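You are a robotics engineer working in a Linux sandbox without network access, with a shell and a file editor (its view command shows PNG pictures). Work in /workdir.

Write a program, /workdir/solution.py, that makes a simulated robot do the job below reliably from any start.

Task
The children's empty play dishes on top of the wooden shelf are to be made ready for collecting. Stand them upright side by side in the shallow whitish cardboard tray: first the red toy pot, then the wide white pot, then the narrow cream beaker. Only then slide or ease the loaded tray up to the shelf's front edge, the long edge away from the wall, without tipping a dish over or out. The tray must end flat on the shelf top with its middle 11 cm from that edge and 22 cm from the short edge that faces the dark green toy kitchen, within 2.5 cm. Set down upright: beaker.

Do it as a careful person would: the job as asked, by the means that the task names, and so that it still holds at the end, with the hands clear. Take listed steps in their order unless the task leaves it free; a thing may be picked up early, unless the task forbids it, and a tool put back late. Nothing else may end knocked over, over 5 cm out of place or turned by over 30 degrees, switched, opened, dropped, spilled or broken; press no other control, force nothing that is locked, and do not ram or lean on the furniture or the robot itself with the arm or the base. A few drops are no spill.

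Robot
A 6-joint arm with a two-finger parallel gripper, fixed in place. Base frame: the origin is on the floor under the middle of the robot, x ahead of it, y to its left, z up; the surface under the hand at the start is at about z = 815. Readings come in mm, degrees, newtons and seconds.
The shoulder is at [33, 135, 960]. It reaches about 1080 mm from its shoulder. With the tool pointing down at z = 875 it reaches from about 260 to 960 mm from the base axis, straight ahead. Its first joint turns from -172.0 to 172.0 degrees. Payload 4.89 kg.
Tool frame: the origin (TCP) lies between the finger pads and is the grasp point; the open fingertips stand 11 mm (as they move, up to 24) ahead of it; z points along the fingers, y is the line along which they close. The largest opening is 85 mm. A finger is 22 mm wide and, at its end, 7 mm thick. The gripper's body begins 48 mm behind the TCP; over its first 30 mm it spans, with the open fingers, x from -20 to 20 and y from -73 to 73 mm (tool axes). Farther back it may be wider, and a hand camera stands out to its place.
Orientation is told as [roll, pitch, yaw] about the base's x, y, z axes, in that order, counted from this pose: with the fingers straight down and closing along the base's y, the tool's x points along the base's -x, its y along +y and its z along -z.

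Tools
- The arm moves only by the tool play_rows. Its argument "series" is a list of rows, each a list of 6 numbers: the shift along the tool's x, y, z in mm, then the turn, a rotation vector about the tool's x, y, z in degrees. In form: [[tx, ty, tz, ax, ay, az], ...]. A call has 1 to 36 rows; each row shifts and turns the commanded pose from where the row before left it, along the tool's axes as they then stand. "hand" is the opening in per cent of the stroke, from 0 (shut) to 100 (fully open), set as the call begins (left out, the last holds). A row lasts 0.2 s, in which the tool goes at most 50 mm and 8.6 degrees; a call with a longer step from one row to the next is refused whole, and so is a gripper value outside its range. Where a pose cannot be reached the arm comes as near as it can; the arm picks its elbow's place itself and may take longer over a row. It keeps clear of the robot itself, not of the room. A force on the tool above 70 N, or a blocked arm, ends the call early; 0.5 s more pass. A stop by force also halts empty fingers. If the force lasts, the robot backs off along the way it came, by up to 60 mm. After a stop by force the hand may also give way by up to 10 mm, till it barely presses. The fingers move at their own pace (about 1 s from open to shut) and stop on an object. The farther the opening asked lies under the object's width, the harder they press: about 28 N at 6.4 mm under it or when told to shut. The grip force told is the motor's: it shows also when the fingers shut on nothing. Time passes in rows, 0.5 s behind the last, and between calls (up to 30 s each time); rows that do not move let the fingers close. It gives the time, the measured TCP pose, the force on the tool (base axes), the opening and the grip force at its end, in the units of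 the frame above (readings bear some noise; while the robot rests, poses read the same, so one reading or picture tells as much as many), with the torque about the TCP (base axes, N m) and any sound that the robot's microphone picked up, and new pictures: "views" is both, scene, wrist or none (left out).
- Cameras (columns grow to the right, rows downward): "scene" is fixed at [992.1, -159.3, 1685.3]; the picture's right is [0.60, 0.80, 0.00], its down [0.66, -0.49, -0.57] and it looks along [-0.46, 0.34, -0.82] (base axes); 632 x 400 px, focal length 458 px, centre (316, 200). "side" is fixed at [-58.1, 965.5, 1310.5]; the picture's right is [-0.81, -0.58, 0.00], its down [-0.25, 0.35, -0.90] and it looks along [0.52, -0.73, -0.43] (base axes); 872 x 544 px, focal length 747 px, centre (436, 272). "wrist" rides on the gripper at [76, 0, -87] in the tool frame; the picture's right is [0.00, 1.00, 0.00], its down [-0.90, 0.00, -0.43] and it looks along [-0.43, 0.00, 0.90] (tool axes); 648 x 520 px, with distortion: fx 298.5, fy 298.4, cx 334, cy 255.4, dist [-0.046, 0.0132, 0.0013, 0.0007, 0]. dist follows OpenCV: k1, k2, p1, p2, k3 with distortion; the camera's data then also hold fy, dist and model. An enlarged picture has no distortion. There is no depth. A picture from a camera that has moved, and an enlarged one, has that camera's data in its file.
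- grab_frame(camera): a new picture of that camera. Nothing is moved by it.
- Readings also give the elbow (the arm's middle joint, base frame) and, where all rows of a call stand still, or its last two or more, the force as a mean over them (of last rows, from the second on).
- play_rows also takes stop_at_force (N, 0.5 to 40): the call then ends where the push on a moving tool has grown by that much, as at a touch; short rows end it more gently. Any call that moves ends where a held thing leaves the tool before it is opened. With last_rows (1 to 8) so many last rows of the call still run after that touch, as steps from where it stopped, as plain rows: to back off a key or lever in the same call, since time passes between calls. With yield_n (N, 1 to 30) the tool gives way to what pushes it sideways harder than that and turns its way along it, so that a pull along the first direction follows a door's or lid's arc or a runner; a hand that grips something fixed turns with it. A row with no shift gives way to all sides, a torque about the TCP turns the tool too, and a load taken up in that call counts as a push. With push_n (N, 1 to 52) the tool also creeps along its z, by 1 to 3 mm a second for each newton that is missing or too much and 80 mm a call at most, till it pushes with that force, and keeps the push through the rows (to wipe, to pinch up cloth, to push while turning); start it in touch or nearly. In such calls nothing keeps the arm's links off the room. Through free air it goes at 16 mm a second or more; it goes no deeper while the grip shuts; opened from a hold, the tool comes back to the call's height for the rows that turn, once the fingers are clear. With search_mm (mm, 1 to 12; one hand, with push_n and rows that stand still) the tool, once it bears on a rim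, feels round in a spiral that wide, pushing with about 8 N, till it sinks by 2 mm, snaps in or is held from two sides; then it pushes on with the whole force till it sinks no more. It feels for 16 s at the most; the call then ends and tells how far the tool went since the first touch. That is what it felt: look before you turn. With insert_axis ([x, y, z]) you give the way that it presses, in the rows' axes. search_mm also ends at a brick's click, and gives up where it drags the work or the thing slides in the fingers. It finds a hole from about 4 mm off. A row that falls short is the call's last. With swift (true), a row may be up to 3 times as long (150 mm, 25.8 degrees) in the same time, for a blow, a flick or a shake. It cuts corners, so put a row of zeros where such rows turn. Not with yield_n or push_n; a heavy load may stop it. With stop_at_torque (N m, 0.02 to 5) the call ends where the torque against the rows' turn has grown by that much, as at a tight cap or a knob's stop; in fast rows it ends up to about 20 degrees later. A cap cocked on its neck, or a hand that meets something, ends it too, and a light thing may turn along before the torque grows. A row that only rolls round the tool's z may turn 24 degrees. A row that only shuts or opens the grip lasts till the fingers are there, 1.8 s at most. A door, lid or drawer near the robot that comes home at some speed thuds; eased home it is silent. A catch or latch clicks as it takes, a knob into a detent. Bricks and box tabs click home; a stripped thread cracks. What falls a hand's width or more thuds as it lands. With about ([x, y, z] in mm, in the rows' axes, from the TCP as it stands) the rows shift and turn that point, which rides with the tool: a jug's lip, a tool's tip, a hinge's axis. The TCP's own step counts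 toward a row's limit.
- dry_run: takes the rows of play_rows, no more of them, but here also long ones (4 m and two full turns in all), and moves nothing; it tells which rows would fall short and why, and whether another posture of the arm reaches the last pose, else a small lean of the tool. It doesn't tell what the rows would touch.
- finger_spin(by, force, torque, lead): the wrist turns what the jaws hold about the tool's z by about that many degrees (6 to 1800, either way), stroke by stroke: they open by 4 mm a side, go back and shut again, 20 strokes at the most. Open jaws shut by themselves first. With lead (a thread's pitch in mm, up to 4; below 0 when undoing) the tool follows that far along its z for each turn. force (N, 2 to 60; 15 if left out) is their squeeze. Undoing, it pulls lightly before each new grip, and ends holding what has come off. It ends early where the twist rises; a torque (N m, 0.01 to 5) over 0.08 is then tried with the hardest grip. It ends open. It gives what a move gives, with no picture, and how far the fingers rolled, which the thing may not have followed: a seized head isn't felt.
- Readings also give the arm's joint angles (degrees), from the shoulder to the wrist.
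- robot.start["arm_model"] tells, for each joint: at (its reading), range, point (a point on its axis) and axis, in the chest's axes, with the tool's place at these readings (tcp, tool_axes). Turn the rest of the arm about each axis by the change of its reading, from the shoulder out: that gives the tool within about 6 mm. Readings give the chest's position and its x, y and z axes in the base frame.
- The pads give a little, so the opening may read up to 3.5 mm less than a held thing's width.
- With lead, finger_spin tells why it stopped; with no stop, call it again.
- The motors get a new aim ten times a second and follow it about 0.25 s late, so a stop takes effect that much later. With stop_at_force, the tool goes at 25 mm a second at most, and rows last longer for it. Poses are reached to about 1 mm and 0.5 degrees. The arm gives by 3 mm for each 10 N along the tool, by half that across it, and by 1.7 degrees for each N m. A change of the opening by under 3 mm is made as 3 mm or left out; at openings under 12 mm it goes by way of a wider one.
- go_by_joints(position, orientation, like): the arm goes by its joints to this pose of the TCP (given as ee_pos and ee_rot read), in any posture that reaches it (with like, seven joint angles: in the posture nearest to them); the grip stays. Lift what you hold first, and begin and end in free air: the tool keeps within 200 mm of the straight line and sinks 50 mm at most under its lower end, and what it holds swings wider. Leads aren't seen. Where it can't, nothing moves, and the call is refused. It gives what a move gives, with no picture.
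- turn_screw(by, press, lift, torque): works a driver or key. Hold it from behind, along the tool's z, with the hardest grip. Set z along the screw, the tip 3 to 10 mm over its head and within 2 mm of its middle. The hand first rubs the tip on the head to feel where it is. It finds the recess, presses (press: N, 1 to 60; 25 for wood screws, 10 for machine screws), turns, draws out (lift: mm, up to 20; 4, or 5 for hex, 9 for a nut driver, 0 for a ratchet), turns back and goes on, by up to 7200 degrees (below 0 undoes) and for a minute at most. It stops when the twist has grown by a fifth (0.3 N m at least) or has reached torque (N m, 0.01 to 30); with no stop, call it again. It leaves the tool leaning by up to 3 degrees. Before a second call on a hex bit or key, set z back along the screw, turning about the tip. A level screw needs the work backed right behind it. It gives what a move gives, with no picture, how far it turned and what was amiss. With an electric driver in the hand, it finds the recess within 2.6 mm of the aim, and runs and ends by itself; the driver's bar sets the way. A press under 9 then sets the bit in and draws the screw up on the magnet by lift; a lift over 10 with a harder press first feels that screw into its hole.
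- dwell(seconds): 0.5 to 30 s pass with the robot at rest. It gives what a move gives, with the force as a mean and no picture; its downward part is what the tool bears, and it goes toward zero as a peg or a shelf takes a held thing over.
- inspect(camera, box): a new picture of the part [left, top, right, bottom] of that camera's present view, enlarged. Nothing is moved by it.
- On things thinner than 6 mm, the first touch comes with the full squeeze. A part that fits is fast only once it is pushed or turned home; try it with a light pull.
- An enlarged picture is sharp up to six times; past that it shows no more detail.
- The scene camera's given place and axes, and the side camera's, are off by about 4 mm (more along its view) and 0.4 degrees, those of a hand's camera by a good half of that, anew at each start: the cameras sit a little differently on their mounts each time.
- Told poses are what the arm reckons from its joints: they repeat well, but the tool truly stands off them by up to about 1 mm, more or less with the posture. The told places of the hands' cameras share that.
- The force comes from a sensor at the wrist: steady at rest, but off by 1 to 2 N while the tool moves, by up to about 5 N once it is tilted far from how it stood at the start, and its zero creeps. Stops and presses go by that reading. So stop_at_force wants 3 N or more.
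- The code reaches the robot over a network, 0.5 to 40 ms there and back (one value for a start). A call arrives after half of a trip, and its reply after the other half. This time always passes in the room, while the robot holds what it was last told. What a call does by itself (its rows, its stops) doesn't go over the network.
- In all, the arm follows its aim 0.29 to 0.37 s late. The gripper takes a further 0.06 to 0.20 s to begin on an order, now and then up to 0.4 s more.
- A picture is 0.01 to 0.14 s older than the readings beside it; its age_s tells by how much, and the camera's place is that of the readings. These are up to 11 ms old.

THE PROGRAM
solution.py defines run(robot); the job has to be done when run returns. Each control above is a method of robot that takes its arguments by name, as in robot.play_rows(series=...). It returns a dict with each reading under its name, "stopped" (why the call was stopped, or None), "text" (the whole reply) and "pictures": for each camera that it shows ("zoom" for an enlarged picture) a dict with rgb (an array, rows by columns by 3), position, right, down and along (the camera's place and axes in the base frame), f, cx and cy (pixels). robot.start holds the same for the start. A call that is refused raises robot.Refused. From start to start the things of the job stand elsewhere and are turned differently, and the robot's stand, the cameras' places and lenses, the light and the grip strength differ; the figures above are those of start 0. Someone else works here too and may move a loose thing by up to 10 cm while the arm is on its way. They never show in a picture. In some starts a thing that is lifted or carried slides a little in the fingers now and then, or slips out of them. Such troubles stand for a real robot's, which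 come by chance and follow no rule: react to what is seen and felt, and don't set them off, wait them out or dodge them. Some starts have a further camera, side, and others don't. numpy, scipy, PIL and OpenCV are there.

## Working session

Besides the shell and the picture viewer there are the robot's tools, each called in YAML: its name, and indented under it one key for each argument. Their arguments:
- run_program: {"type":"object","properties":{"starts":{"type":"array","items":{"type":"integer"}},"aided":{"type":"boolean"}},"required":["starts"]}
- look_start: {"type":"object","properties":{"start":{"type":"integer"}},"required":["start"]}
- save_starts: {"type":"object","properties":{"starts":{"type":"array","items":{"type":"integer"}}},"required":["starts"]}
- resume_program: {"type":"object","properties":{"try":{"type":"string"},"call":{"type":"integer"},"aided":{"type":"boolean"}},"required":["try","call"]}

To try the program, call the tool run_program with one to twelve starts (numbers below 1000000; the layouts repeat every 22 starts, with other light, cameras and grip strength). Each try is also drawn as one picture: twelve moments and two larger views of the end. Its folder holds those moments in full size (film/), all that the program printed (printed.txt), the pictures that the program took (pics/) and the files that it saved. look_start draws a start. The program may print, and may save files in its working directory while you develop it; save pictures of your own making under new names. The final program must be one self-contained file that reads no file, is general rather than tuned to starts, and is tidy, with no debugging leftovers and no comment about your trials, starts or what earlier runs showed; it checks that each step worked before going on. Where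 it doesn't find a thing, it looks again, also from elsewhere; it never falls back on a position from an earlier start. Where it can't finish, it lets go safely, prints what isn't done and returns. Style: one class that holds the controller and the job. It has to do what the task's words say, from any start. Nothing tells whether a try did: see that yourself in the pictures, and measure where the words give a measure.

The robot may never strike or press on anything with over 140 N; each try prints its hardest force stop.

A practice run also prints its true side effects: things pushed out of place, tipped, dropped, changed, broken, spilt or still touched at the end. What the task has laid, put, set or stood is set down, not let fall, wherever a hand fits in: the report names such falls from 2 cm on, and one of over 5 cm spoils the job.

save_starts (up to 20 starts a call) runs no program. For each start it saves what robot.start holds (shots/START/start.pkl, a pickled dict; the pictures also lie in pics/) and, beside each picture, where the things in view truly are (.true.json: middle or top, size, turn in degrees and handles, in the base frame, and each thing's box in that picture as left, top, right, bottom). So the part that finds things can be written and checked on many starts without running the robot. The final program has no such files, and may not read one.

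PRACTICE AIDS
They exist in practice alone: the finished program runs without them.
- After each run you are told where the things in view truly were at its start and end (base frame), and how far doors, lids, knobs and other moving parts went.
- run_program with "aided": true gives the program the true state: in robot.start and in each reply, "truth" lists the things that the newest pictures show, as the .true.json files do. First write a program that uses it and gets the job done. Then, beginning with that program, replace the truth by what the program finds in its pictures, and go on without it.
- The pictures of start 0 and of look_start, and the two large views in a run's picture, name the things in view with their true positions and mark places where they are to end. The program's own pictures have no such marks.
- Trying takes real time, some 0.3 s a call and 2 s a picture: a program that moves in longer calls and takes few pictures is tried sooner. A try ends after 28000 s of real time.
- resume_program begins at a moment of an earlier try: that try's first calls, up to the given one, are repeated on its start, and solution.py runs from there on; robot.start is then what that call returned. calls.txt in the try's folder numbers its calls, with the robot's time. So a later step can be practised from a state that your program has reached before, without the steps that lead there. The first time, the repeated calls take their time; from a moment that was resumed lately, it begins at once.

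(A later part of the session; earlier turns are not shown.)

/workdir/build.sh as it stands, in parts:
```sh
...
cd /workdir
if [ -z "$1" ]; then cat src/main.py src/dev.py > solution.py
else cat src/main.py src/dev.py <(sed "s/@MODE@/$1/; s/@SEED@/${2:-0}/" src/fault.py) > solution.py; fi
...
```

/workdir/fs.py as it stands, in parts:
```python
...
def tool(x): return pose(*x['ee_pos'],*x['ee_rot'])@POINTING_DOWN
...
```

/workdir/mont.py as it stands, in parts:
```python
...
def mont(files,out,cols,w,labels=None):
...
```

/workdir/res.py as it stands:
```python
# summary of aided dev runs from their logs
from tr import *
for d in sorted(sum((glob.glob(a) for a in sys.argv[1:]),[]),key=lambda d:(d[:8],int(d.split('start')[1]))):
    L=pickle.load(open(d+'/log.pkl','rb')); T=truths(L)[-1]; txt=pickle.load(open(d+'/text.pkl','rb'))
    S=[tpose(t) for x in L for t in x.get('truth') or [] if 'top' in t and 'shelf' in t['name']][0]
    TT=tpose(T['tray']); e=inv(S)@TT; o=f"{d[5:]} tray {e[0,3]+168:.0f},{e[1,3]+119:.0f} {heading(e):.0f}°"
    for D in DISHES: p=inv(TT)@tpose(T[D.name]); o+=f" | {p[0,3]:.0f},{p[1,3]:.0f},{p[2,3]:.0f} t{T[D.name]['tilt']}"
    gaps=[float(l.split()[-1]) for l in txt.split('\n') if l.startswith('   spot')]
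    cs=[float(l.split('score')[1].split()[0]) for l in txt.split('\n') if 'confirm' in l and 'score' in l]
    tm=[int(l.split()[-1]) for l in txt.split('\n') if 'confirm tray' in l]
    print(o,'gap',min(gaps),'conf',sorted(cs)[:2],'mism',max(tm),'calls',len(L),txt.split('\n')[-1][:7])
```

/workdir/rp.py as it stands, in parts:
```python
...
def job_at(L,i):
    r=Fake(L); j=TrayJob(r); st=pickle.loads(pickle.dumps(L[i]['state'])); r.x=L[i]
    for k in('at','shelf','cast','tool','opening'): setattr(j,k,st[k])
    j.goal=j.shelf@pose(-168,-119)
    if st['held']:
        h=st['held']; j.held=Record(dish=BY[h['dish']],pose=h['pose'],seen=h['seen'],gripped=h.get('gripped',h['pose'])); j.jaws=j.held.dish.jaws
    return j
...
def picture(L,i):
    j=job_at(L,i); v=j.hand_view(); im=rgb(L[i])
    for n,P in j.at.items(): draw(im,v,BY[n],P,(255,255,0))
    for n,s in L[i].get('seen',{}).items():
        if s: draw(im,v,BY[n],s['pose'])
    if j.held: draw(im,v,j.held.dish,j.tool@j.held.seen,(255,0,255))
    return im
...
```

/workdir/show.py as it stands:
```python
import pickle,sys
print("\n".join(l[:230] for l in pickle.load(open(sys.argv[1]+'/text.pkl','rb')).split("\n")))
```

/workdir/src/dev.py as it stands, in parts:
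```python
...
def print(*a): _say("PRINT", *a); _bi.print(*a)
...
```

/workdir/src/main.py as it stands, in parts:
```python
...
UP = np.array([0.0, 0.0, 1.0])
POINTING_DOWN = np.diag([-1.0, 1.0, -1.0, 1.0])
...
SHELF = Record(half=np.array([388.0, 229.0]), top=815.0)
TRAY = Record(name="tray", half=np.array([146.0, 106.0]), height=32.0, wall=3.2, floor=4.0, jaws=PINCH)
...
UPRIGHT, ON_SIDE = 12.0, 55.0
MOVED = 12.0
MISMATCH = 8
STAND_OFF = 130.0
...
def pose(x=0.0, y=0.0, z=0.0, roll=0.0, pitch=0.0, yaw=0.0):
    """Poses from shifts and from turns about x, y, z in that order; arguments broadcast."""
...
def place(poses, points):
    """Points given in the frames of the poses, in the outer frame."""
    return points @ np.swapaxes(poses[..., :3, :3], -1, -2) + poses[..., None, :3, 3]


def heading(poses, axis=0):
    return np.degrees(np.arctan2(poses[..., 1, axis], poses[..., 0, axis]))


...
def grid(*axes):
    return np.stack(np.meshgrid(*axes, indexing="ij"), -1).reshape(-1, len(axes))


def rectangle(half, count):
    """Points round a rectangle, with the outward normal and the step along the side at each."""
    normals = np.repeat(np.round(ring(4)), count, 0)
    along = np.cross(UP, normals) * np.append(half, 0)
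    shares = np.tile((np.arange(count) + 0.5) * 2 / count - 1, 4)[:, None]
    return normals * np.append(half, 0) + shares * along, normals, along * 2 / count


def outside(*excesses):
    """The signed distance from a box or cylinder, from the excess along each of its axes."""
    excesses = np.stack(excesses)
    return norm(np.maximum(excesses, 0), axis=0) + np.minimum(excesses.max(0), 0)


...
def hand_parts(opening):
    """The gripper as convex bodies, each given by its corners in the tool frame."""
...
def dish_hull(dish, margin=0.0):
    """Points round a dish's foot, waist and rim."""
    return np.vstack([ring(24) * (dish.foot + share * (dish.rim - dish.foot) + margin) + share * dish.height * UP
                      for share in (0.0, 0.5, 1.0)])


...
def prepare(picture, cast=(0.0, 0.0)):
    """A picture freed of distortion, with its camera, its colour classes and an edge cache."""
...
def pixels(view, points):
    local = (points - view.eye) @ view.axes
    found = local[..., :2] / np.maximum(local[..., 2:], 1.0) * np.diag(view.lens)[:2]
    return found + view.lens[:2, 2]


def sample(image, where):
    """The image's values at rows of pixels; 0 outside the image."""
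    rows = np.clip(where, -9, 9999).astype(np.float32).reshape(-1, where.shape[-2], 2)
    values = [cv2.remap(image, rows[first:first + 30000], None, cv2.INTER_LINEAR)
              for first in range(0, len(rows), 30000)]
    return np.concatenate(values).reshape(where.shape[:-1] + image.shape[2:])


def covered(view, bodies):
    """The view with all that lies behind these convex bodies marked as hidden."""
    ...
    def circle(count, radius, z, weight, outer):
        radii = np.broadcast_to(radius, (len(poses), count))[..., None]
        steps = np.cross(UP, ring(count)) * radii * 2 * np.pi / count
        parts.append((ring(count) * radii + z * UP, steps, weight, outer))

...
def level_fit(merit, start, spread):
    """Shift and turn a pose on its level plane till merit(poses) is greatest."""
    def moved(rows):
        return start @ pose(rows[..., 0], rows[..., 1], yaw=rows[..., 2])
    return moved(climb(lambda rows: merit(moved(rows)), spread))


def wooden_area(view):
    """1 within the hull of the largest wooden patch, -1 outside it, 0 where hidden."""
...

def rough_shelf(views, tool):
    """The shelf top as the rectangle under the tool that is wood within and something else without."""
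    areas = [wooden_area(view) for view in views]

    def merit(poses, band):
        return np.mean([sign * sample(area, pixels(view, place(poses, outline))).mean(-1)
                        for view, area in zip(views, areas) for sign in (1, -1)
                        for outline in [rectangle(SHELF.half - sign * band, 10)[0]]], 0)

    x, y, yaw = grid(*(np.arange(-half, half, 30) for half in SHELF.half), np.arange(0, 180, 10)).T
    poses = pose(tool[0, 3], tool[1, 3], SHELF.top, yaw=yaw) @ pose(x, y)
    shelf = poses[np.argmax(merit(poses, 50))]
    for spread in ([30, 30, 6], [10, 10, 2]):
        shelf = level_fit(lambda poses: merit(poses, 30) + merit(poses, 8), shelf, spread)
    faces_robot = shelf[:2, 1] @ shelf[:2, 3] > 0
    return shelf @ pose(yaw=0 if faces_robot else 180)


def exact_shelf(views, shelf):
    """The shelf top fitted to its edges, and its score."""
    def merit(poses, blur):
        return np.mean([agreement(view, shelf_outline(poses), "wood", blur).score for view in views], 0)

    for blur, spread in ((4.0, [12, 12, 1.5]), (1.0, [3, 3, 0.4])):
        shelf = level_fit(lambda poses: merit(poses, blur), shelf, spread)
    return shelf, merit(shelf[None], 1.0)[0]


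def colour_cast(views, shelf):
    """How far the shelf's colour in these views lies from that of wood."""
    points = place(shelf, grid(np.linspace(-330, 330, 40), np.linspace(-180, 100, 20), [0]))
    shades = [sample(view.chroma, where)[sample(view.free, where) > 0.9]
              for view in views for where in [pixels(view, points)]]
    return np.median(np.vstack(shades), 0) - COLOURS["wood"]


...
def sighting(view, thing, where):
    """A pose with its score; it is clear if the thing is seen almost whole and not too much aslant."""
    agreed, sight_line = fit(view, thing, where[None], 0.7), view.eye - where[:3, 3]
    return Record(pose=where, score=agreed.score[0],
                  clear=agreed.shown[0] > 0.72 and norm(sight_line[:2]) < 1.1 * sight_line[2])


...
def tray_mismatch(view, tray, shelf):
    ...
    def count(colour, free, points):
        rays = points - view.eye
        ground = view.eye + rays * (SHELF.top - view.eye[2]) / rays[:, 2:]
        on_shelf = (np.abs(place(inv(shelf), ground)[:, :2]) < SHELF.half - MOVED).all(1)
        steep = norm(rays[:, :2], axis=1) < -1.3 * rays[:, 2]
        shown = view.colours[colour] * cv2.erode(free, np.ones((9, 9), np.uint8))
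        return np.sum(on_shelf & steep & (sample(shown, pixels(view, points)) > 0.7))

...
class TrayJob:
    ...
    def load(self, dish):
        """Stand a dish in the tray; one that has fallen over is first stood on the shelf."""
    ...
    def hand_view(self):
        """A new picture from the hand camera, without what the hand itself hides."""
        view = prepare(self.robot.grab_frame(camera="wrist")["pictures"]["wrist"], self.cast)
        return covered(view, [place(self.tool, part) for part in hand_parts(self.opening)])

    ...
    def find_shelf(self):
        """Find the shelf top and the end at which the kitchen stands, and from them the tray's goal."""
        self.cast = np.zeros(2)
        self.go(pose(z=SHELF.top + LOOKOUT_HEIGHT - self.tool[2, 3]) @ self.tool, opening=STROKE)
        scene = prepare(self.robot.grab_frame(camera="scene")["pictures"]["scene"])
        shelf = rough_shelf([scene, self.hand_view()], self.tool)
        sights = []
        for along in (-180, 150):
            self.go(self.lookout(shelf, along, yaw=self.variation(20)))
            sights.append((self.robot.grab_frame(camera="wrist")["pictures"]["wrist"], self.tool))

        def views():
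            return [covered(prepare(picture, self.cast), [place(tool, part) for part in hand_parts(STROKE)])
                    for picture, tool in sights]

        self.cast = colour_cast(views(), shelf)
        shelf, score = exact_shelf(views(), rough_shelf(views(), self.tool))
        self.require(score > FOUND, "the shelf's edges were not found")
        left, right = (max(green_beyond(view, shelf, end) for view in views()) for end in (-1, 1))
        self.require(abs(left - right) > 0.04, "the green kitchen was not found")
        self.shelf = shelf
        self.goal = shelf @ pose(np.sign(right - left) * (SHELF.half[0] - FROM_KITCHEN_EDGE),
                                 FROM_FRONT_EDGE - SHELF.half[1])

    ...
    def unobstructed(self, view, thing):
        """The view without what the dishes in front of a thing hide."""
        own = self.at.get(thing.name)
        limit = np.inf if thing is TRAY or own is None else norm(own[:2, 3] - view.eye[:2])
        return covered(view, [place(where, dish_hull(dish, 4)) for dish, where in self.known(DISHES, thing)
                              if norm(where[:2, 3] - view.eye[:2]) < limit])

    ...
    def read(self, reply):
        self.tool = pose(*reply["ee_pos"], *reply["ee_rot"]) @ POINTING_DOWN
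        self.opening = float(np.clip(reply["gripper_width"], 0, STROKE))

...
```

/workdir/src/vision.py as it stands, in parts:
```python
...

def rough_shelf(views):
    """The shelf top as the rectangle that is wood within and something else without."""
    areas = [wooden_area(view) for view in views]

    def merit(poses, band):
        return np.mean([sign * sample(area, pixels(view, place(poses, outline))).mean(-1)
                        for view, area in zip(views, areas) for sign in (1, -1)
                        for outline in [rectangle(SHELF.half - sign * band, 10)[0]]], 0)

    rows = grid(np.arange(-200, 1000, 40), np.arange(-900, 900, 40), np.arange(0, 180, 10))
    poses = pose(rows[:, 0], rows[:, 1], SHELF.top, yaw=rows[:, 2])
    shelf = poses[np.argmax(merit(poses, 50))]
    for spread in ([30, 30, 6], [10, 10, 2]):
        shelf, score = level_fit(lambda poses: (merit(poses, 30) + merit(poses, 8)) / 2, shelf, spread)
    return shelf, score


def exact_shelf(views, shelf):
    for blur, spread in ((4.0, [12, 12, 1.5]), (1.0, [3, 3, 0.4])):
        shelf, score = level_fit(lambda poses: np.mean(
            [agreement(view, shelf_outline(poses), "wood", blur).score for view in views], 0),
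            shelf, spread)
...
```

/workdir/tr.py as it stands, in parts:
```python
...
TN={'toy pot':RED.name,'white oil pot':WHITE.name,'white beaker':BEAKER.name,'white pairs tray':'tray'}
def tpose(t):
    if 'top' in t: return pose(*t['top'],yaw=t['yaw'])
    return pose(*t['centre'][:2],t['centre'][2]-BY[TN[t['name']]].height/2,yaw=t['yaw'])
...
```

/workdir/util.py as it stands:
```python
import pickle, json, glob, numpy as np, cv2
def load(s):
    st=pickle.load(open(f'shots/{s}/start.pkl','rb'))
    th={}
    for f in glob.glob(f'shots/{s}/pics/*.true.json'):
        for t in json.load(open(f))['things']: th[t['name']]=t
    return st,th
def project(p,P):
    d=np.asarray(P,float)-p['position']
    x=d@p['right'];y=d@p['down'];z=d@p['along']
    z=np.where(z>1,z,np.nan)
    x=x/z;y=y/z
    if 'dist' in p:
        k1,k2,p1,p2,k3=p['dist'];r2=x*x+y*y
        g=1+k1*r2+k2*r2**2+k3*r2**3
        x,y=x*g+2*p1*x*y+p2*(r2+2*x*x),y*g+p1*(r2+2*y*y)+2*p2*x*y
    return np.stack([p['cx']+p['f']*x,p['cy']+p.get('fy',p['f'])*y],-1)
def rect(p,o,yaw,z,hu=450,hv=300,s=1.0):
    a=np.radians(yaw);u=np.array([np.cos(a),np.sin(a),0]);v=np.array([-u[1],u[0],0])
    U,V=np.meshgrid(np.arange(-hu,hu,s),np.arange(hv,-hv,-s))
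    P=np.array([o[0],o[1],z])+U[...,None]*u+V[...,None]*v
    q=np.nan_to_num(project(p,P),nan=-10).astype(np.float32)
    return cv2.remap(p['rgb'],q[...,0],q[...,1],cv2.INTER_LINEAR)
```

```bash
cd /workdir && export OMP_NUM_THREADS=1; python res.py 'runs/011*' | cut -c1-200; for s in 18 19 20 21 22 23 24 25 26 27 28 29; do echo -n "$s: "; python show.py runs/011_start$s | grep "CORRUPT\|SHOVED\|SLID\|confirm tray" | tr -s ' ' | sed 's/ confirm tray/ct/' | tr '\n' ';'; echo; done; n=$(python tr.py runs/011_start25 | grep -n "CORRUPT" | cut -d: -f1); python tr.py runs/011_start25 | sed -n "$((n)),$((n+40))p" | grep -v grab_frame | cut -c1-170;  python tr.py runs/011_start29 | grep -B8 -A10 "Setback: the hand" | cut -c1-220
```

```text
011_start18 tray 2,-6 0° | 82,-33,4 t0 | -15,18,4 t0 | -100,-42,4 t0 gap 16.3 conf [0.52, 0.54] mism 29 calls 106 cpu 34.
011_start19 tray 0,2 0° | 59,-27,4 t0 | -38,23,4 t0 | -99,-41,4 t0 gap 16.1 conf [0.63, 0.67] mism 61 calls 80 cpu 30.
011_start20 tray 3,-1 0° | 98,-11,4 t0 | -16,19,4 t0 | -98,-39,4 t0 gap 29.5 conf [0.61, 0.64] mism 23 calls 108 cpu 34.
011_start21 tray 0,-1 0° | 81,-30,4 t0 | -19,19,4 t0 | -100,-41,4 t0 gap 19.1 conf [0.73, 0.75] mism 32 calls 101 cpu 35.
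011_start22 tray 2,2 0° | 84,-29,4 t0 | -17,20,4 t0 | -100,-39,4 t0 gap 20.5 conf [0.75, 0.76] mism 2 calls 77 cpu 27.
011_start23 tray 0,2 0° | 59,-32,4 t0 | -32,26,4 t0 | -101,-45,4 t0 gap 18.8 conf [0.67, 0.73] mism 37 calls 109 cpu 32.
011_start24 tray -1,-3 0° | 81,-31,4 t0 | -19,18,4 t0 | -103,-43,4 t0 gap 19.1 conf [0.65, 0.66] mism 85 calls 83 cpu 30.
011_start25 tray -2,0 0° | 86,-32,4 t0 | -14,20,4 t0 | -97,-40,4 t0 gap 23.8 conf [0.61, 0.63] mism 103 calls 99 cpu 46.
011_start26 tray 3,-2 0° | 83,-35,4 t0 | -21,13,4 t0 | -100,-41,4 t0 gap 20.3 conf [0.63, 0.63] mism 0 calls 88 cpu 31.
011_start27 tray 2,-3 0° | 82,-31,4 t0 | -18,18,4 t0 | -101,-42,4 t0 gap 21.8 conf [0.64, 0.65] mism 4 calls 78 cpu 29.
011_start28 tray -1,-3 0° | 60,-28,4 t0 | -30,32,4 t0 | -97,-39,4 t0 gap 15.2 conf [-0.18, 0.54] mism 50 calls 115 cpu 37.
011_start29 tray 0,-1 0° | 79,-33,4 t0 | -21,21,4 t0 | -100,-42,4 t0 gap 25.2 conf [0.65, 0.67] mism 73 calls 107 cpu 37.
18: ct 0;ct 16;SHOVED [-45.5 3.6] 2;ct 0;CORRUPT tray [-50.5 17.5] -2;ct 29;ct 0;ct 0;ct 0;ct 0;ct 0;
19: ct 0;ct 0;ct 0;CORRUPT tray [-33.9 -53.3] 5;ct 61;ct 0;ct 2;ct 0;
20: ct 0;ct 0;ct 3;SHOVED [-3.4 -1.5] -11;ct 0;CORRUPT tray [ 62. -13.3] 10;ct 23;ct 0;ct 0;ct 0;ct 0;ct 0;
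21:  SLID [0.3 0. 3.3] 0.3;ct 0;ct 0;CORRUPT tray [ 28.1 -50.5] 1;ct 32;ct 0;ct 0;ct 0;ct 0;
22: ct 0;ct 0;CORRUPT cream beaker [-67.2 23.6] 8;ct 0;ct 0;ct 1;ct 2;
23: ct 0;ct 0;ct 0;SHOVED [-36.4 4.8] -18;ct 0;ct 0;CORRUPT tray [-55.8 -5.3] 13;ct 37;ct 2;ct 0;ct 0;ct 0;
24: ct 0;ct 0;ct 0;CORRUPT tray [-74.2 -45.2] 4;ct 85;ct 0;ct 2;ct 2;
25: ct 0;ct 0;ct 0;SHOVED [ -7.5 -48.2] -13;ct 0;ct 0;ct 4;CORRUPT tray [10.4 56.2] 9;ct 103;ct 2;ct 12;ct 1;ct 9;ct 4;
26: ct 0;ct 0;ct 0;SHOVED [ 30. -14.6] 15;ct 0;ct 0;CORRUPT cream beaker [49.9 34.1] -9; SLID [-2.4 0. -7.2] 1.4;ct 0;ct 0;ct 0;ct 0;
27: ct 0;ct 0;CORRUPT cream beaker [61. 76.1] -9; SLID [2.7 0. 2. ] 5.6; SLID [-0.8 0. -3.1] 1.4;ct 0;ct 0;ct 1;ct 4;
28: ct 0;ct 5;ct 4;SHOVED [-35.9 39.1] -12;ct 0;ct 2;CORRUPT tray [-66.7 70.2] -6;ct 50; SLID [ 0.6 0. -8.8] 4.0; SLID [ 0.7 0. -8. ] 0.0;ct 9;ct 0;ct 13;ct 3;
29: ct 0;ct 6;ct 2;SHOVED [33.1 5.1] 2; SLID [0.7 0. 2.7] 0.3;ct 0;ct 0;ct 0;CORRUPT tray [-75.5 39.5] -7;ct 73;ct 0;ct 0;ct 0;
CORRUPT tray [10.4 56.2] 9
75 play_rows 12 {'hand': 35.294117647058826} 121.2 [714.6, 310.1, 979.5] [-0.3, 0.3, -48.9] [0.0, 0.4, 0.6] 30.0
      white pot (195,55,4) h0 t0 score 0.58 clear 1 d 59  err [-2. -2.  0.] 0
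      cream beaker (100,16,4) h-3 t0 score 0.71 clear 1 d 42  err [-1. -0. -0.] 0
      confirm tray 103
PRINT Setback: the tray has moved.
77 play_rows 2 {} 123.3 [714.7, 310.4, 1005.0] [-0.3, 0.3, -48.8] [0.1, -0.1, 0.0] 30.0
78 play_rows 12 {'hand': 100.0} 126.5 [657.0, 279.0, 1174.8] [0.0, -0.3, 44.5] [0.2, 0.1, 0.1] 85.2
      tray (207,34,0) h-13 t0 score 0.90 clear 1 d 57  err [ 2. -2.  0.] -0
      red toy pot (282,-14,4) h62 t0 score 0.75 clear 1 d 63  err [ 2. -1.  0.] -0
      white pot (198,59,4) h0 t0 score 0.69 clear 1 d 5  err [ 3. -1.  0.] 0
      cream beaker (103,17,4) h-3 t0 score 0.61 clear 1 d 3  err [ 2. -1. -0.] 0
80 play_rows 13 {'hand': 35.294117647058826} 131.6 [694.9, 267.4, 978.4] [-0.3, -0.1, -58.1] [-0.3, 0.2, 0.5] 30.8
      white pot (195,55,4) h0 t0 score 0.60 clear 1 d 5  err [-2. -2.  0.] 0
      cream beaker (101,14,4) h-3 t0 score 0.57 clear 1 d 4  err [-2. -2. -0.] 0
      confirm tray 2
82 play_rows 3 {} 134.7 [694.8, 267.4, 886.9] [0.1, 0.1, -58.0] [-0.1, -0.2, 0.4] 30.8
      confirm tray 12
PRINT Setback: the tray has moved.
84 play_rows 8 {} 137.1 [693.9, 267.2, 1005.2] [0.2, 0.1, -58.0] [-0.4, -0.3, -0.2] 30.8
85 play_rows 13 {'hand': 100.0} 140.5 [658.4, 279.8, 1176.0] [-0.4, 0.2, 44.6] [0.0, -0.7, 0.0] 85.2
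      tray (207,34,0) h-13 t0 score 0.96 clear 1 d 0  err [ 2. -2.  0.] -0
      red toy pot (283,-16,4) h62 t0 score 0.77 clear 1 d 2  err [ 1. -3.  0.] -0
      white pot (197,59,4) h0 t0 score 0.70 clear 1 d 5  err [ 3. -1.  0.] 0
      cream beaker (102,17,4) h-3 t0 score 0.58 clear 1 d 3  err [ 1. -1. -0.] 0
87 play_rows 13 {'hand': 35.294117647058826} 149.8 [693.4, 268.8, 977.7] [-0.2, 0.5, -58.4] [-0.1, 0.0, 0.5] 29.6
      white pot (194,55,4) h0 t0 score 0.61 clear 1 d 5  err [-2. -2.  0.] 0
      cream beaker (101,14,4) h-3 t0 score 0.56 clear 1 d 3  err [-2. -2. -0.] 0
      confirm tray 1
89 play_rows 3 {} 152.6 [695.2, 267.4, 887.0] [0.3, -0.2, -57.9] [-0.3, -0.1, 0.1] 29.6
      confirm tray 9
91 play_rows 5 {'stop_at_force': 6} 155.1 [693.8, 267.2, 849.6] [0.2, 0.2, -57.9] [-0.2, -0.3, 0.6] 29.6
      confirm tray 4
27 grab_frame 0 {'camera': 'wrist'}
      confirm red toy pot score 0.67 d 1.7 t 0
28 play_rows 1 {'hand': 0.0} 42.7 [613.5, 164.9, 862.7] [-5.0, 0.3, 68.1] [0.3, 0.3, 0.6] 4.0
29 grab_frame 0 {'camera': 'wrist'}
30 play_rows 6 {} 44.9 [613.4, 164.9, 909.4] [-5.0, 0.3, 68.1] [-0.3, -0.3, -0.9] 4.0  <red toy pot: [656.0, 148.0, 887.0] tilt 0>
31 grab_frame 0 {'camera': 'wrist'}
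   spot [ 80. -30.   4.] -105 gap 67.4
32 play_rows 13 {} 46.7 [660.4, 212.3, 909.6] [-5.1, 0.2, 58.1] [-0.2, 0.0, -0.1] 0.0 stopped in row 4: the held thing left the tool; the commanded po  <red toy pot: [656.0, 157.0, 840.0] tilt 0>
PRINT Setback: the hand fell short (stopped in row 4: the held thing left the tool; the commanded pose is now the measured one).
33 play_rows 1 {'hand': 25.88235294117647} 47.9 [660.4, 212.3, 909.5] [-5.1, 0.2, 58.1] [0.1, 0.1, 0.1] 22.0
34 play_rows 7 {} 50.0 [653.3, 216.8, 1004.8] [-5.1, 0.2, 58.1] [0.0, 0.2, -0.2] 22.0
35 play_rows 6 {'hand': 100.0} 52.0 [537.9, 331.4, 1174.8] [0.0, 0.0, 44.9] [0.2, -0.4, -0.6] 85.1
36 grab_frame 0 {'camera': 'wrist'}
      tray (109,113,0) h1 t0 score 0.94 clear 1 d 1  err [-2.  0.  0.] -1
      red toy pot (185,-125,0) h-61 t0 score 0.76 clear 1  err [-2.  2.  0.] 0
      white pot (-24,-179,0) h-0 t0 score 0.97 clear 1 d 1  err [-2.  1.  0.] 0
      cream beaker (-148,-91,0) h-0 t0 score 0.85 clear 1 d 1  err [-1.  1. -0.] 0
37 play_rows 7 {'hand': 35.294117647058826} 56.7 [602.1, 173.8, 992.1] [-4.9, -0.2, 74.2] [0.1, 0.0, 0.3] 30.4
38 grab_frame 0 {'camera': 'wrist'}
```

```bash
cd /workdir && export OMP_NUM_THREADS=1; cat > t13.py <<'EOF'
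from tr import *
ims=[];names=[]
for d in sorted(sum((glob.glob(a) for a in sys.argv[1:]),[])):
    L=pickle.load(open(d+'/log.pkl','rb')); i=0
    for l in pickle.load(open(d+'/text.pkl','rb')).split("\n"):
        w=l.split()
        if w and w[0].isdigit(): i=int(w[0])
        if 'confirm tray' in l and 6<=int(w[-1])<20:
            j=job_at(L,i); v=j.unobstructed(j.hand_view(),TRAY); im=picture(L,i); tray=j.at['tray']
            inside, around = (rectangle(TRAY.half + margin, 36)[0] for margin in (-MOVED, MOVED + 4))
            box = grid([-1, 1], [-1, 1], [0, 1]) * [*(TRAY.half + MOVED - 4), TRAY.height]
            for c,free,pts,col in (("wood",v.free,place(tray,inside),(0,0,255)),("pale",covered(v,[place(tray,box)]).free,place(tray,np.vstack([around,around+32*UP])),(255,0,0))):
                rays=pts-v.eye; ground=v.eye+rays*(815-v.eye[2])/rays[:,2:]
                ok=(np.abs(place(inv(j.shelf),ground)[:,:2])<SHELF.half-MOVED).all(1)&(norm(rays[:,:2],axis=1)<-1.3*rays[:,2])
                ok&=sample(v.colours[c]*cv2.erode(free,np.ones((9,9),np.uint8)),pixels(v,pts))>.7
                for a in pixels(v,pts)[ok]: cv2.circle(im,tuple(int(k) for k in a),5,col,2)
            ims.append(im); names.append(f"{d[5:]} {i} {w[-1]}")
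print(names); mont(ims[:6],'/tmp/a.png',3,640,names[:6])
EOF
python t13.py 'runs/011*' 'runs/010*' 'runs/009*' 'runs/008*'
```

```text
['011_start18 13 16', '011_start25 83 12', '011_start25 90 9', '011_start28 97 9', '011_start28 106 13', '011_start29 13 6']
```

View /tmp/a.png

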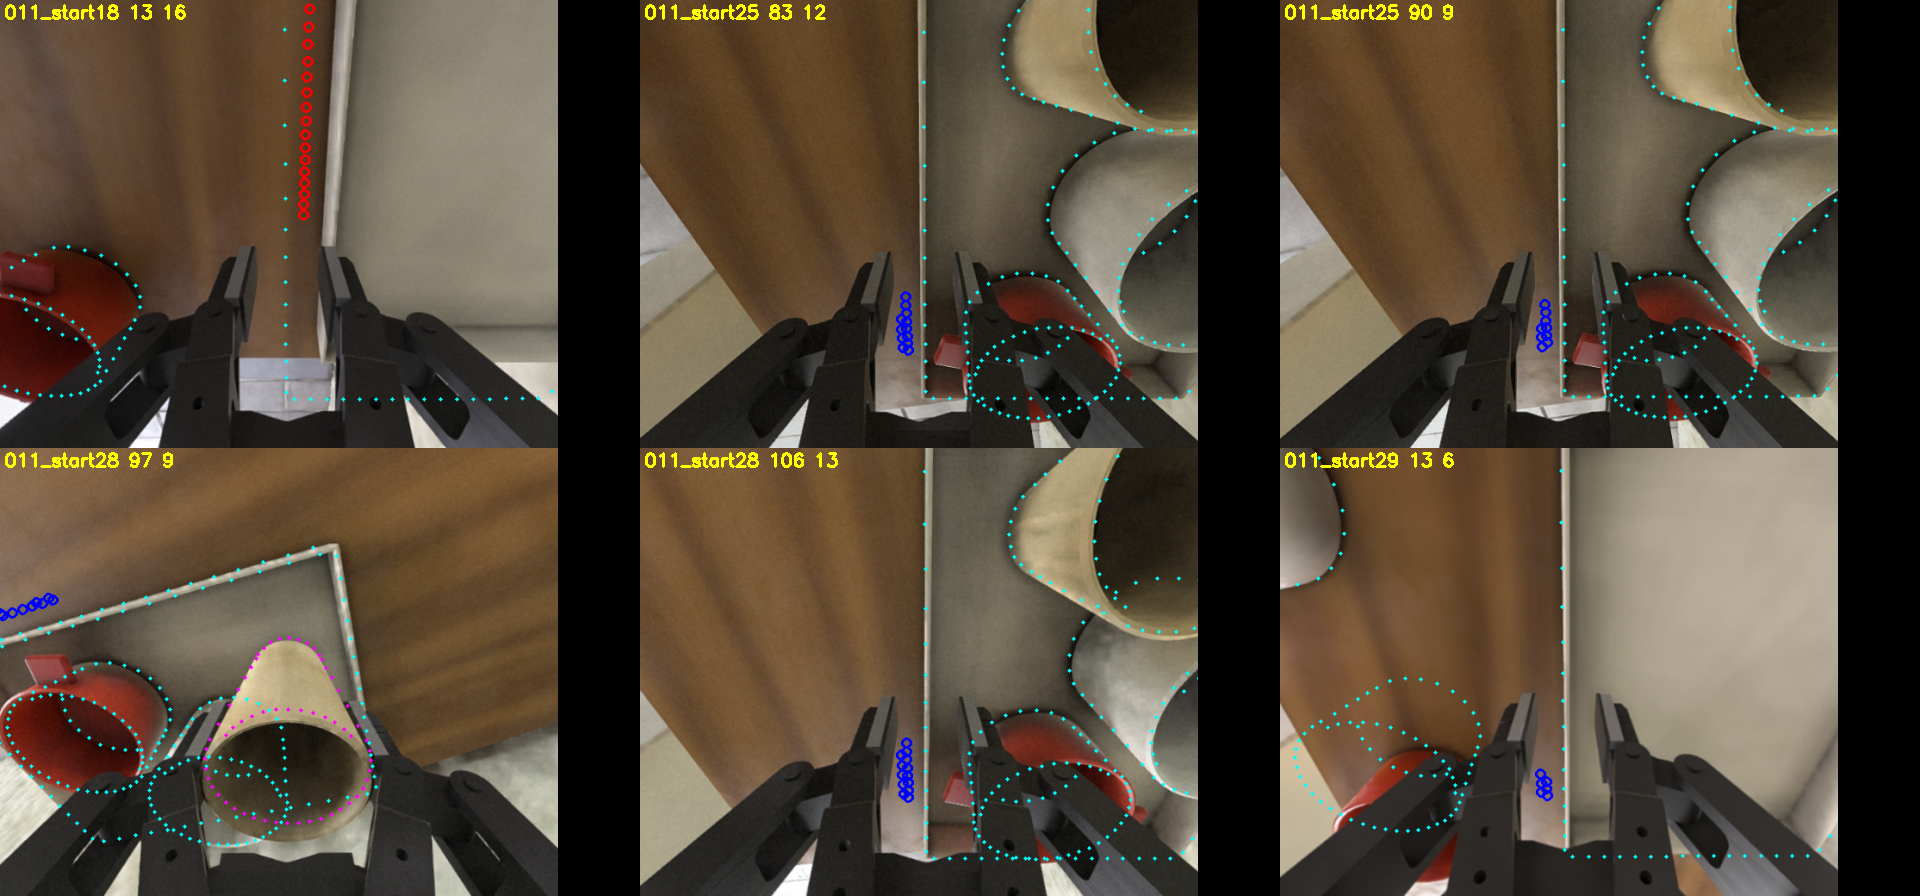

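```bash
cd /workdir && export OMP_NUM_THREADS=1; cat > t14.py <<'EOF'
from tr import *
rng=np.random.default_rng(0)
def mism(v,tray,shelf):
    inside, around = (rectangle(TRAY.half + margin, 36)[0] for margin in (-MOVED, MOVED + 4))
    box = grid([-1, 1], [-1, 1], [0, 1]) * [*(TRAY.half + MOVED - 4), TRAY.height]; out=[]
    for c,free,pts in (("wood",v.free,place(tray,inside)),("pale",covered(v,[place(tray,box)]).free,place(tray,np.vstack([around,around+32*UP])))):
        rays=pts-v.eye; ground=v.eye+rays*(815-v.eye[2])/rays[:,2:]
        ok=(np.abs(place(inv(shelf),ground)[:,:2])<SHELF.half-MOVED).all(1)
        val=sample(v.colours[c]*cv2.erode(free,np.ones((9,9),np.uint8)),pixels(v,pts))*ok
        out.append((val,norm(rays[:,:2],axis=1)/np.maximum(-rays[:,2],1e-3)))
    return out
R=[]
for d in sorted(sum((glob.glob(a) for a in sys.argv[1:]),[])):
    L=pickle.load(open(d+'/log.pkl','rb')); i=0
    for l in pickle.load(open(d+'/text.pkl','rb')).split("\n"):
        w=l.split()
        if w and w[0].isdigit(): i=int(w[0])
        if 'confirm tray' in l and int(w[-1])<15:
            j=job_at(L,i); v=j.hand_view()
            if j.held: v=covered(v,[place(j.tool@j.held.seen,dish_hull(j.held.dish,4))])
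            v=j.unobstructed(v,TRAY); tray=j.at['tray']; a=rng.uniform(0,6.28)
            if j.held or j.tool[2,3]>950: R.append((mism(v,tray,j.shelf),[mism(v,pose(r*np.cos(a),r*np.sin(a))@tray,j.shelf) for r in (25,50)]))
            else: R.append((mism(v,tray,j.shelf),[]))
for steep in (1.3,1.1,1.0,0.8):
  for th in (0.7,0.9,0.97):
    f=lambda m:int(((m[0][0]>.7)&(m[0][1]<1.3)).sum()+((m[1][0]>th)&(m[1][1]<steep)).sum())
    print(steep,th,'unmoved',sorted(f(r[0]) for r in R)[-7:],'missed 25/50:',[round(np.mean([f(r[1][k])<8 for r in R if r[1]]),2) for k in (0,1)],len(R))
EOF
python t14.py 'runs/011*' 'runs/010*' 'runs/009*' 'runs/008*'
```

```text
1.3 0.7 unmoved [5, 5, 6, 9, 9, 12, 13] missed 25/50: [np.float64(0.28), np.float64(0.05)] 288
1.3 0.9 unmoved [3, 3, 3, 4, 7, 8, 10] missed 25/50: [np.float64(0.35), np.float64(0.08)] 288
1.3 0.97 unmoved [0, 1, 1, 2, 2, 4, 5] missed 25/50: [np.float64(0.42), np.float64(0.19)] 288
1.1 0.7 unmoved [3, 4, 4, 5, 5, 6, 6] missed 25/50: [np.float64(0.29), np.float64(0.08)] 288
1.1 0.9 unmoved [1, 1, 1, 2, 2, 2, 3] missed 25/50: [np.float64(0.35), np.float64(0.12)] 288
1.1 0.97 unmoved [0, 0, 0, 0, 0, 0, 1] missed 25/50: [np.float64(0.42), np.float64(0.22)] 288
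1.0 0.7 unmoved [1, 1, 2, 2, 2, 3, 4] missed 25/50: [np.float64(0.29), np.float64(0.1)] 288
1.0 0.9 unmoved [0, 0, 0, 0, 0, 0, 0] missed 25/50: [np.float64(0.35), np.float64(0.13)] 288
1.0 0.97 unmoved [0, 0, 0, 0, 0, 0, 0] missed 25/50: [np.float64(0.42), np.float64(0.23)] 288
0.8 0.7 unmoved [0, 0, 0, 0, 0, 0, 0] missed 25/50: [np.float64(0.3), np.float64(0.11)] 288
0.8 0.9 unmoved [0, 0, 0, 0, 0, 0, 0] missed 25/50: [np.float64(0.37), np.float64(0.14)] 288
0.8 0.97 unmoved [0, 0, 0, 0, 0, 0, 0] missed 25/50: [np.float64(0.44), np.float64(0.25)] 288
```

save_starts:
  starts: [1000,1001,1002,1003,1004,1005,1006,1007,1008,1009,1010,1011,1012,1013,1014,1015,1016,1017,1018,1019]

```text
shots/1000: start.pkl, pics/000_scene.true.json, pics/000_wrist.true.json, pics/000_side.true.json
shots/1001: start.pkl, pics/000_scene.true.json, pics/000_wrist.true.json, pics/000_side.true.json
shots/1002: start.pkl, pics/000_scene.true.json, pics/000_wrist.true.json, pics/000_side.true.json
shots/1003: start.pkl, pics/000_scene.true.json, pics/000_wrist.true.json, pics/000_side.true.json
shots/1004: start.pkl, pics/000_scene.true.json, pics/000_wrist.true.json, pics/000_side.true.json
shots/1005: start.pkl, pics/000_scene.true.json, pics/000_wrist.true.json, pics/000_side.true.json
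shots/1006: start.pkl, pics/000_scene.true.json, pics/000_wrist.true.json, pics/000_side.true.json
shots/1007: start.pkl, pics/000_scene.true.json, pics/000_wrist.true.json, pics/000_side.true.json
shots/1008: start.pkl, pics/000_scene.true.json, pics/000_wrist.true.json, pics/000_side.true.json
shots/1009: start.pkl, pics/000_scene.true.json, pics/000_wrist.true.json, pics/000_side.true.json
shots/1010: start.pkl, pics/000_scene.true.json, pics/000_wrist.true.json, pics/000_side.true.json
shots/1011: start.pkl, pics/000_scene.true.json, pics/000_wrist.true.json, pics/000_side.true.json
shots/1012: start.pkl, pics/000_scene.true.json, pics/000_wrist.true.json, pics/000_side.true.json
shots/1013: start.pkl, pics/000_scene.true.json, pics/000_wrist.true.json, pics/000_side.true.json
shots/1014: start.pkl, pics/000_scene.true.json, pics/000_wrist.true.json, pics/000_side.true.json
shots/1015: start.pkl, pics/000_scene.true.json, pics/000_wrist.true.json, pics/000_side.true.json
shots/1016: start.pkl, pics/000_scene.true.json, pics/000_wrist.true.json, pics/000_side.true.json
shots/1017: start.pkl, pics/000_scene.true.json, pics/000_wrist.true.json, pics/000_side.true.json
shots/1018: start.pkl, pics/000_scene.true.json, pics/000_wrist.true.json, pics/000_side.true.json
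shots/1019: start.pkl, pics/000_scene.true.json, pics/000_wrist.true.json, pics/000_side.true.json
```

save_starts:
  starts: [1020,1021,1022,1023,1024,1025,1026,1027,1028,1029,1030,1031,1032,1033,1034,1035,1036,1037,1038,1039]

```text
shots/1020: start.pkl, pics/000_scene.true.json, pics/000_wrist.true.json, pics/000_side.true.json
shots/1021: start.pkl, pics/000_scene.true.json, pics/000_wrist.true.json, pics/000_side.true.json
shots/1022: start.pkl, pics/000_scene.true.json, pics/000_wrist.true.json, pics/000_side.true.json
shots/1023: start.pkl, pics/000_scene.true.json, pics/000_wrist.true.json, pics/000_side.true.json
shots/1024: start.pkl, pics/000_scene.true.json, pics/000_wrist.true.json, pics/000_side.true.json
shots/1025: start.pkl, pics/000_scene.true.json, pics/000_wrist.true.json, pics/000_side.true.json
shots/1026: start.pkl, pics/000_scene.true.json, pics/000_wrist.true.json, pics/000_side.true.json
shots/1027: start.pkl, pics/000_scene.true.json, pics/000_wrist.true.json, pics/000_side.true.json
shots/1028: start.pkl, pics/000_scene.true.json, pics/000_wrist.true.json, pics/000_side.true.json
shots/1029: start.pkl, pics/000_scene.true.json, pics/000_wrist.true.json, pics/000_side.true.json
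shots/1030: start.pkl, pics/000_scene.true.json, pics/000_wrist.true.json, pics/000_side.true.json
shots/1031: start.pkl, pics/000_scene.true.json, pics/000_wrist.true.json, pics/000_side.true.json
shots/1032: start.pkl, pics/000_scene.true.json, pics/000_wrist.true.json, pics/000_side.true.json
shots/1033: start.pkl, pics/000_scene.true.json, pics/000_wrist.true.json, pics/000_side.true.json
shots/1034: start.pkl, pics/000_scene.true.json, pics/000_wrist.true.json, pics/000_side.true.json
shots/1035: start.pkl, pics/000_scene.true.json, pics/000_wrist.true.json, pics/000_side.true.json
shots/1036: start.pkl, pics/000_scene.true.json, pics/000_wrist.true.json, pics/000_side.true.json
shots/1037: start.pkl, pics/000_scene.true.json, pics/000_wrist.true.json, pics/000_side.true.json
shots/1038: start.pkl, pics/000_scene.true.json, pics/000_wrist.true.json, pics/000_side.true.json
shots/1039: start.pkl, pics/000_scene.true.json, pics/000_wrist.true.json, pics/000_side.true.json
```

save_starts:
  starts: [1040,1041,1042,1043,1044,1045,1046,1047,1048,1049,1050,1051,1052,1053,1054,1055,1056,1057,1058,1059]

```text
shots/1040: start.pkl, pics/000_scene.true.json, pics/000_wrist.true.json, pics/000_side.true.json
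shots/1041: start.pkl, pics/000_scene.true.json, pics/000_wrist.true.json, pics/000_side.true.json
shots/1042: start.pkl, pics/000_scene.true.json, pics/000_wrist.true.json, pics/000_side.true.json
shots/1043: start.pkl, pics/000_scene.true.json, pics/000_wrist.true.json, pics/000_side.true.json
shots/1044: start.pkl, pics/000_scene.true.json, pics/000_wrist.true.json, pics/000_side.true.json
shots/1045: start.pkl, pics/000_scene.true.json, pics/000_wrist.true.json, pics/000_side.true.json
shots/1046: start.pkl, pics/000_scene.true.json, pics/000_wrist.true.json, pics/000_side.true.json
shots/1047: start.pkl, pics/000_scene.true.json, pics/000_wrist.true.json, pics/000_side.true.json
shots/1048: start.pkl, pics/000_scene.true.json, pics/000_wrist.true.json, pics/000_side.true.json
shots/1049: start.pkl, pics/000_scene.true.json, pics/000_wrist.true.json, pics/000_side.true.json
shots/1050: start.pkl, pics/000_scene.true.json, pics/000_wrist.true.json, pics/000_side.true.json
shots/1051: start.pkl, pics/000_scene.true.json, pics/000_wrist.true.json, pics/000_side.true.json
shots/1052: start.pkl, pics/000_scene.true.json, pics/000_wrist.true.json, pics/000_side.true.json
shots/1053: start.pkl, pics/000_scene.true.json, pics/000_wrist.true.json, pics/000_side.true.json
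shots/1054: start.pkl, pics/000_scene.true.json, pics/000_wrist.true.json, pics/000_side.true.json
shots/1055: start.pkl, pics/000_scene.true.json, pics/000_wrist.true.json, pics/000_side.true.json
shots/1056: start.pkl, pics/000_scene.true.json, pics/000_wrist.true.json, pics/000_side.true.json
shots/1057: start.pkl, pics/000_scene.true.json, pics/000_wrist.true.json, pics/000_side.true.json
shots/1058: start.pkl, pics/000_scene.true.json, pics/000_wrist.true.json, pics/000_side.true.json
shots/1059: start.pkl, pics/000_scene.true.json, pics/000_wrist.true.json, pics/000_side.true.json
```

```bash
cd /workdir && export OMP_NUM_THREADS=1 OPENBLAS_NUM_THREADS=1; cat > t15.py <<'EOF'
from tr import *
from util import load
import os
E=[];C=[];sizes=set()
for s in sorted(map(int,os.listdir('shots'))):
    st,th=load(s); tool=pose(*st['ee_pos'],*st['ee_rot'])@POINTING_DOWN
    S=tpose(th['pine shelf top'])
    sizes|={(n,tuple(t['size']),t.get('top',[0,0,0])[2]) for n,t in th.items() if n in TN or 'top' in t and 'pine' in n}
    sc=prepare(st['pictures']['scene']); w=covered(prepare(st['pictures']['wrist']),[place(tool,p) for p in hand_parts(85)])
    r=[inv(S)@rough_shelf(v,tool) for v in ([sc,w],[sc],[w])]
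    E.append([s]+[x for e in r for x in (norm(e[:2,3]),abs(heading(e)))]); C.append([*colour_cast([sc],S),*colour_cast([w],S)])
E=np.array(E);C=np.array(C); print(len(E),sizes)
for k,n in ((1,'both'),(3,'scene'),(5,'wrist')):
    o=np.argsort(-E[:,k]-5*E[:,k+1])[:5]; print(n,E[o][:,[0,k,k+1]].round().astype(int).tolist())
print(C.min(0),C.max(0))
EOF
timeout 570 python t15.py
```

```text
100 {('white pairs tray', (292.0, 212.0, 32.0), 0), ('toy pot', (132.0, 94.0, 50.0), 0), ('white beaker', (62.0, 60.0, 85.0), 0), ('white oil pot', (96.0, 94.0, 70.0), 0), ('pine shelf top', (720.0, 400.0), 815.0)}
both [[1015, 221, 58], [1008, 138, 37], [15, 130, 30], [1042, 74, 38], [1021, 118, 21]]
scene [[15, 261, 108], [1015, 243, 93], [32, 229, 89], [1040, 197, 86], [1018, 153, 89]]
wrist [[1054, 431, 85], [1021, 188, 104], [1016, 252, 90], [18, 229, 91], [1059, 180, 98]]
[-0.09 -0.22 -0.27 -0.33] [0.11 0.11 0.13 0.09]
```

```bash
cd /workdir && export OMP_NUM_THREADS=1 OPENBLAS_NUM_THREADS=1; cat > t16.py <<'EOF'
from tr import *
from util import load
ims=[];names=[]
for s in map(int,sys.argv[1:]):
    st,th=load(s); tool=pose(*st['ee_pos'],*st['ee_rot'])@POINTING_DOWN; S=tpose(th['pine shelf top'])
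    sc=prepare(st['pictures']['scene']); im=st['pictures']['scene']['rgb'][...,::-1].copy()
    a=wooden_area(sc); c=cv2.findContours((a>0).astype(np.uint8),0,2)[0]; cv2.drawContours(im,c,-1,(0,255,0),1)
    im2=(sc.colours['wood']*255).astype(np.uint8)[...,None].repeat(3,2)
    ims+=[im,im2]; names+=[s,s]; print(s,colour_cast([sc],S))
mont(ims,'/tmp/a.png',4,480,names)
EOF
python t16.py 1015 1008 15 1042 1021 32
```

```text
1015 [-0.02  0.09]
1008 [ 0.02 -0.02]
15 [-0.01 -0.06]
1042 [ 0.01 -0.03]
1021 [ 0.01 -0.02]
32 [-0.06 -0.08]
```

View /tmp/a.png

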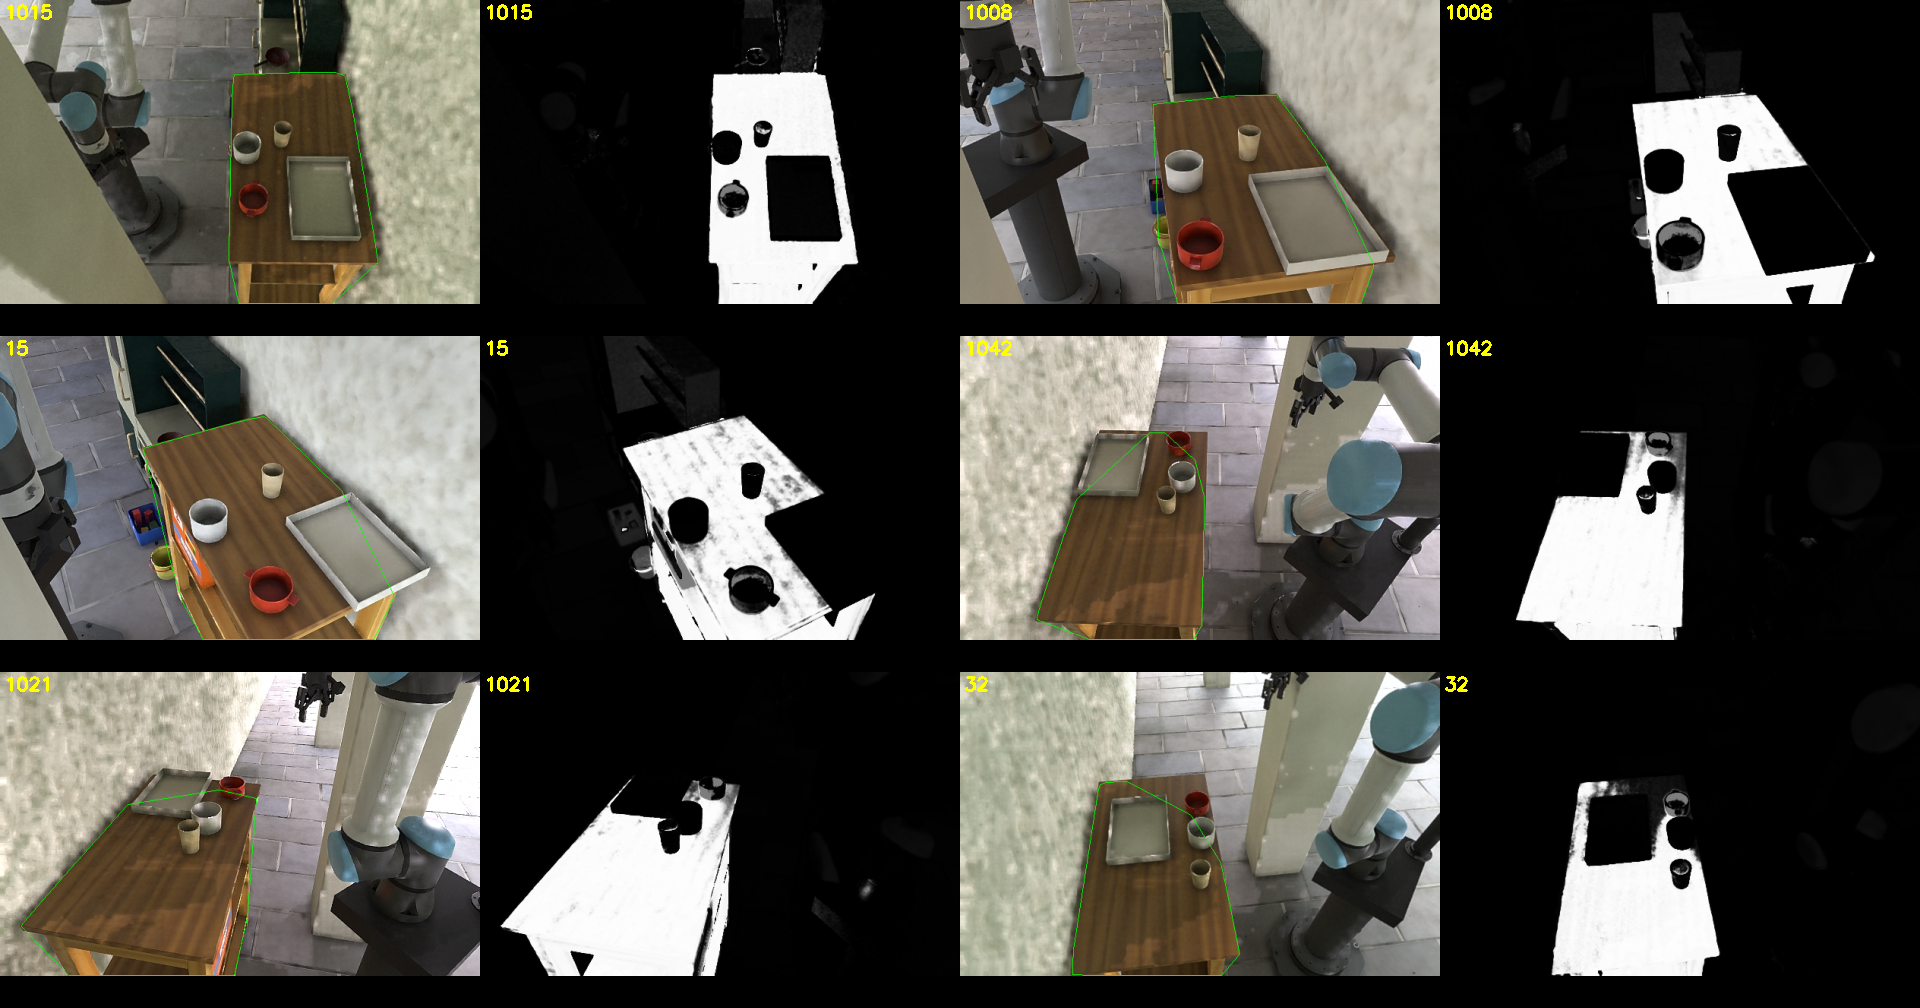

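```bash
cd /workdir && export OMP_NUM_THREADS=1 OPENBLAS_NUM_THREADS=1; python - <<'EOF'
s=open('src/main.py').read()
a=s.index('def rough_shelf('); b=s.index('def exact_shelf(')
s=s[:a]+'''def rough_shelf(views):
    """The shelf top as the rectangle within reach that is wood inside and something else outside."""
    areas = [wooden_area(view) for view in views]

    def wooden(poses, margin):
        points = place(poses, rectangle(SHELF.half + margin, 10)[0])
        return np.mean([sample(area, pixels(view, points)) for view, area in zip(views, areas)], (0, 2))

    def merit(poses, *bands):
        return sum(wooden(poses, -band) - wooden(poses, band) for band in bands)

    x, y, yaw = grid(*2 * [np.arange(-1000, 1001, 40)], np.arange(0, 180, 10)).T
    candidates = pose(x, y, SHELF.top, yaw=yaw)
    shelf = candidates[np.argmax(merit(candidates, 50))]
    for spread in ([30, 30, 6], [10, 10, 2]):
        shelf = level_fit(lambda poses: merit(poses, 30, 8), shelf, spread)
    y_points_away_from_robot = shelf[:2, 1] @ shelf[:2, 3] > 0
    return shelf if y_points_away_from_robot else shelf @ pose(yaw=180)


'''+s[b:]
s=s.replace("rough_shelf([scene, self.hand_view()], self.tool)","rough_shelf([scene, self.hand_view()])").replace("rough_shelf(views(), self.tool)","rough_shelf(views())")
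s=s.replace("< 1.1 * sight_line[2]","< SLANT * sight_line[2]").replace("< -1.3 * rays[:, 2]","< -SLANT * rays[:, 2]")
s=s.replace("MOVED = 12.0\n","SLANT = 1.1\nMOVED = 12.0\n")
open('src/main.py','w').write(s)
EOF
sed -i 's/rough_shelf(v,tool)/rough_shelf(v)/' t15.py; time timeout 570 python t15.py | tail -4
```

```text
both [[1049, 238, 0], [1018, 162, 1], [1030, 133, 1], [1009, 78, 10], [13, 56, 14]]
scene [[4, 429, 7], [1010, 442, 0], [33, 341, 1], [1044, 292, 3], [1, 279, 0]]
wrist [[1054, 431, 85], [1021, 186, 103], [1016, 251, 89], [1053, 203, 88], [1009, 177, 92]]
[-0.09 -0.22 -0.27 -0.33] [0.11 0.11 0.13 0.09]
real	2m21.123s
user	2m1.660s
sys	0m24.673s
```

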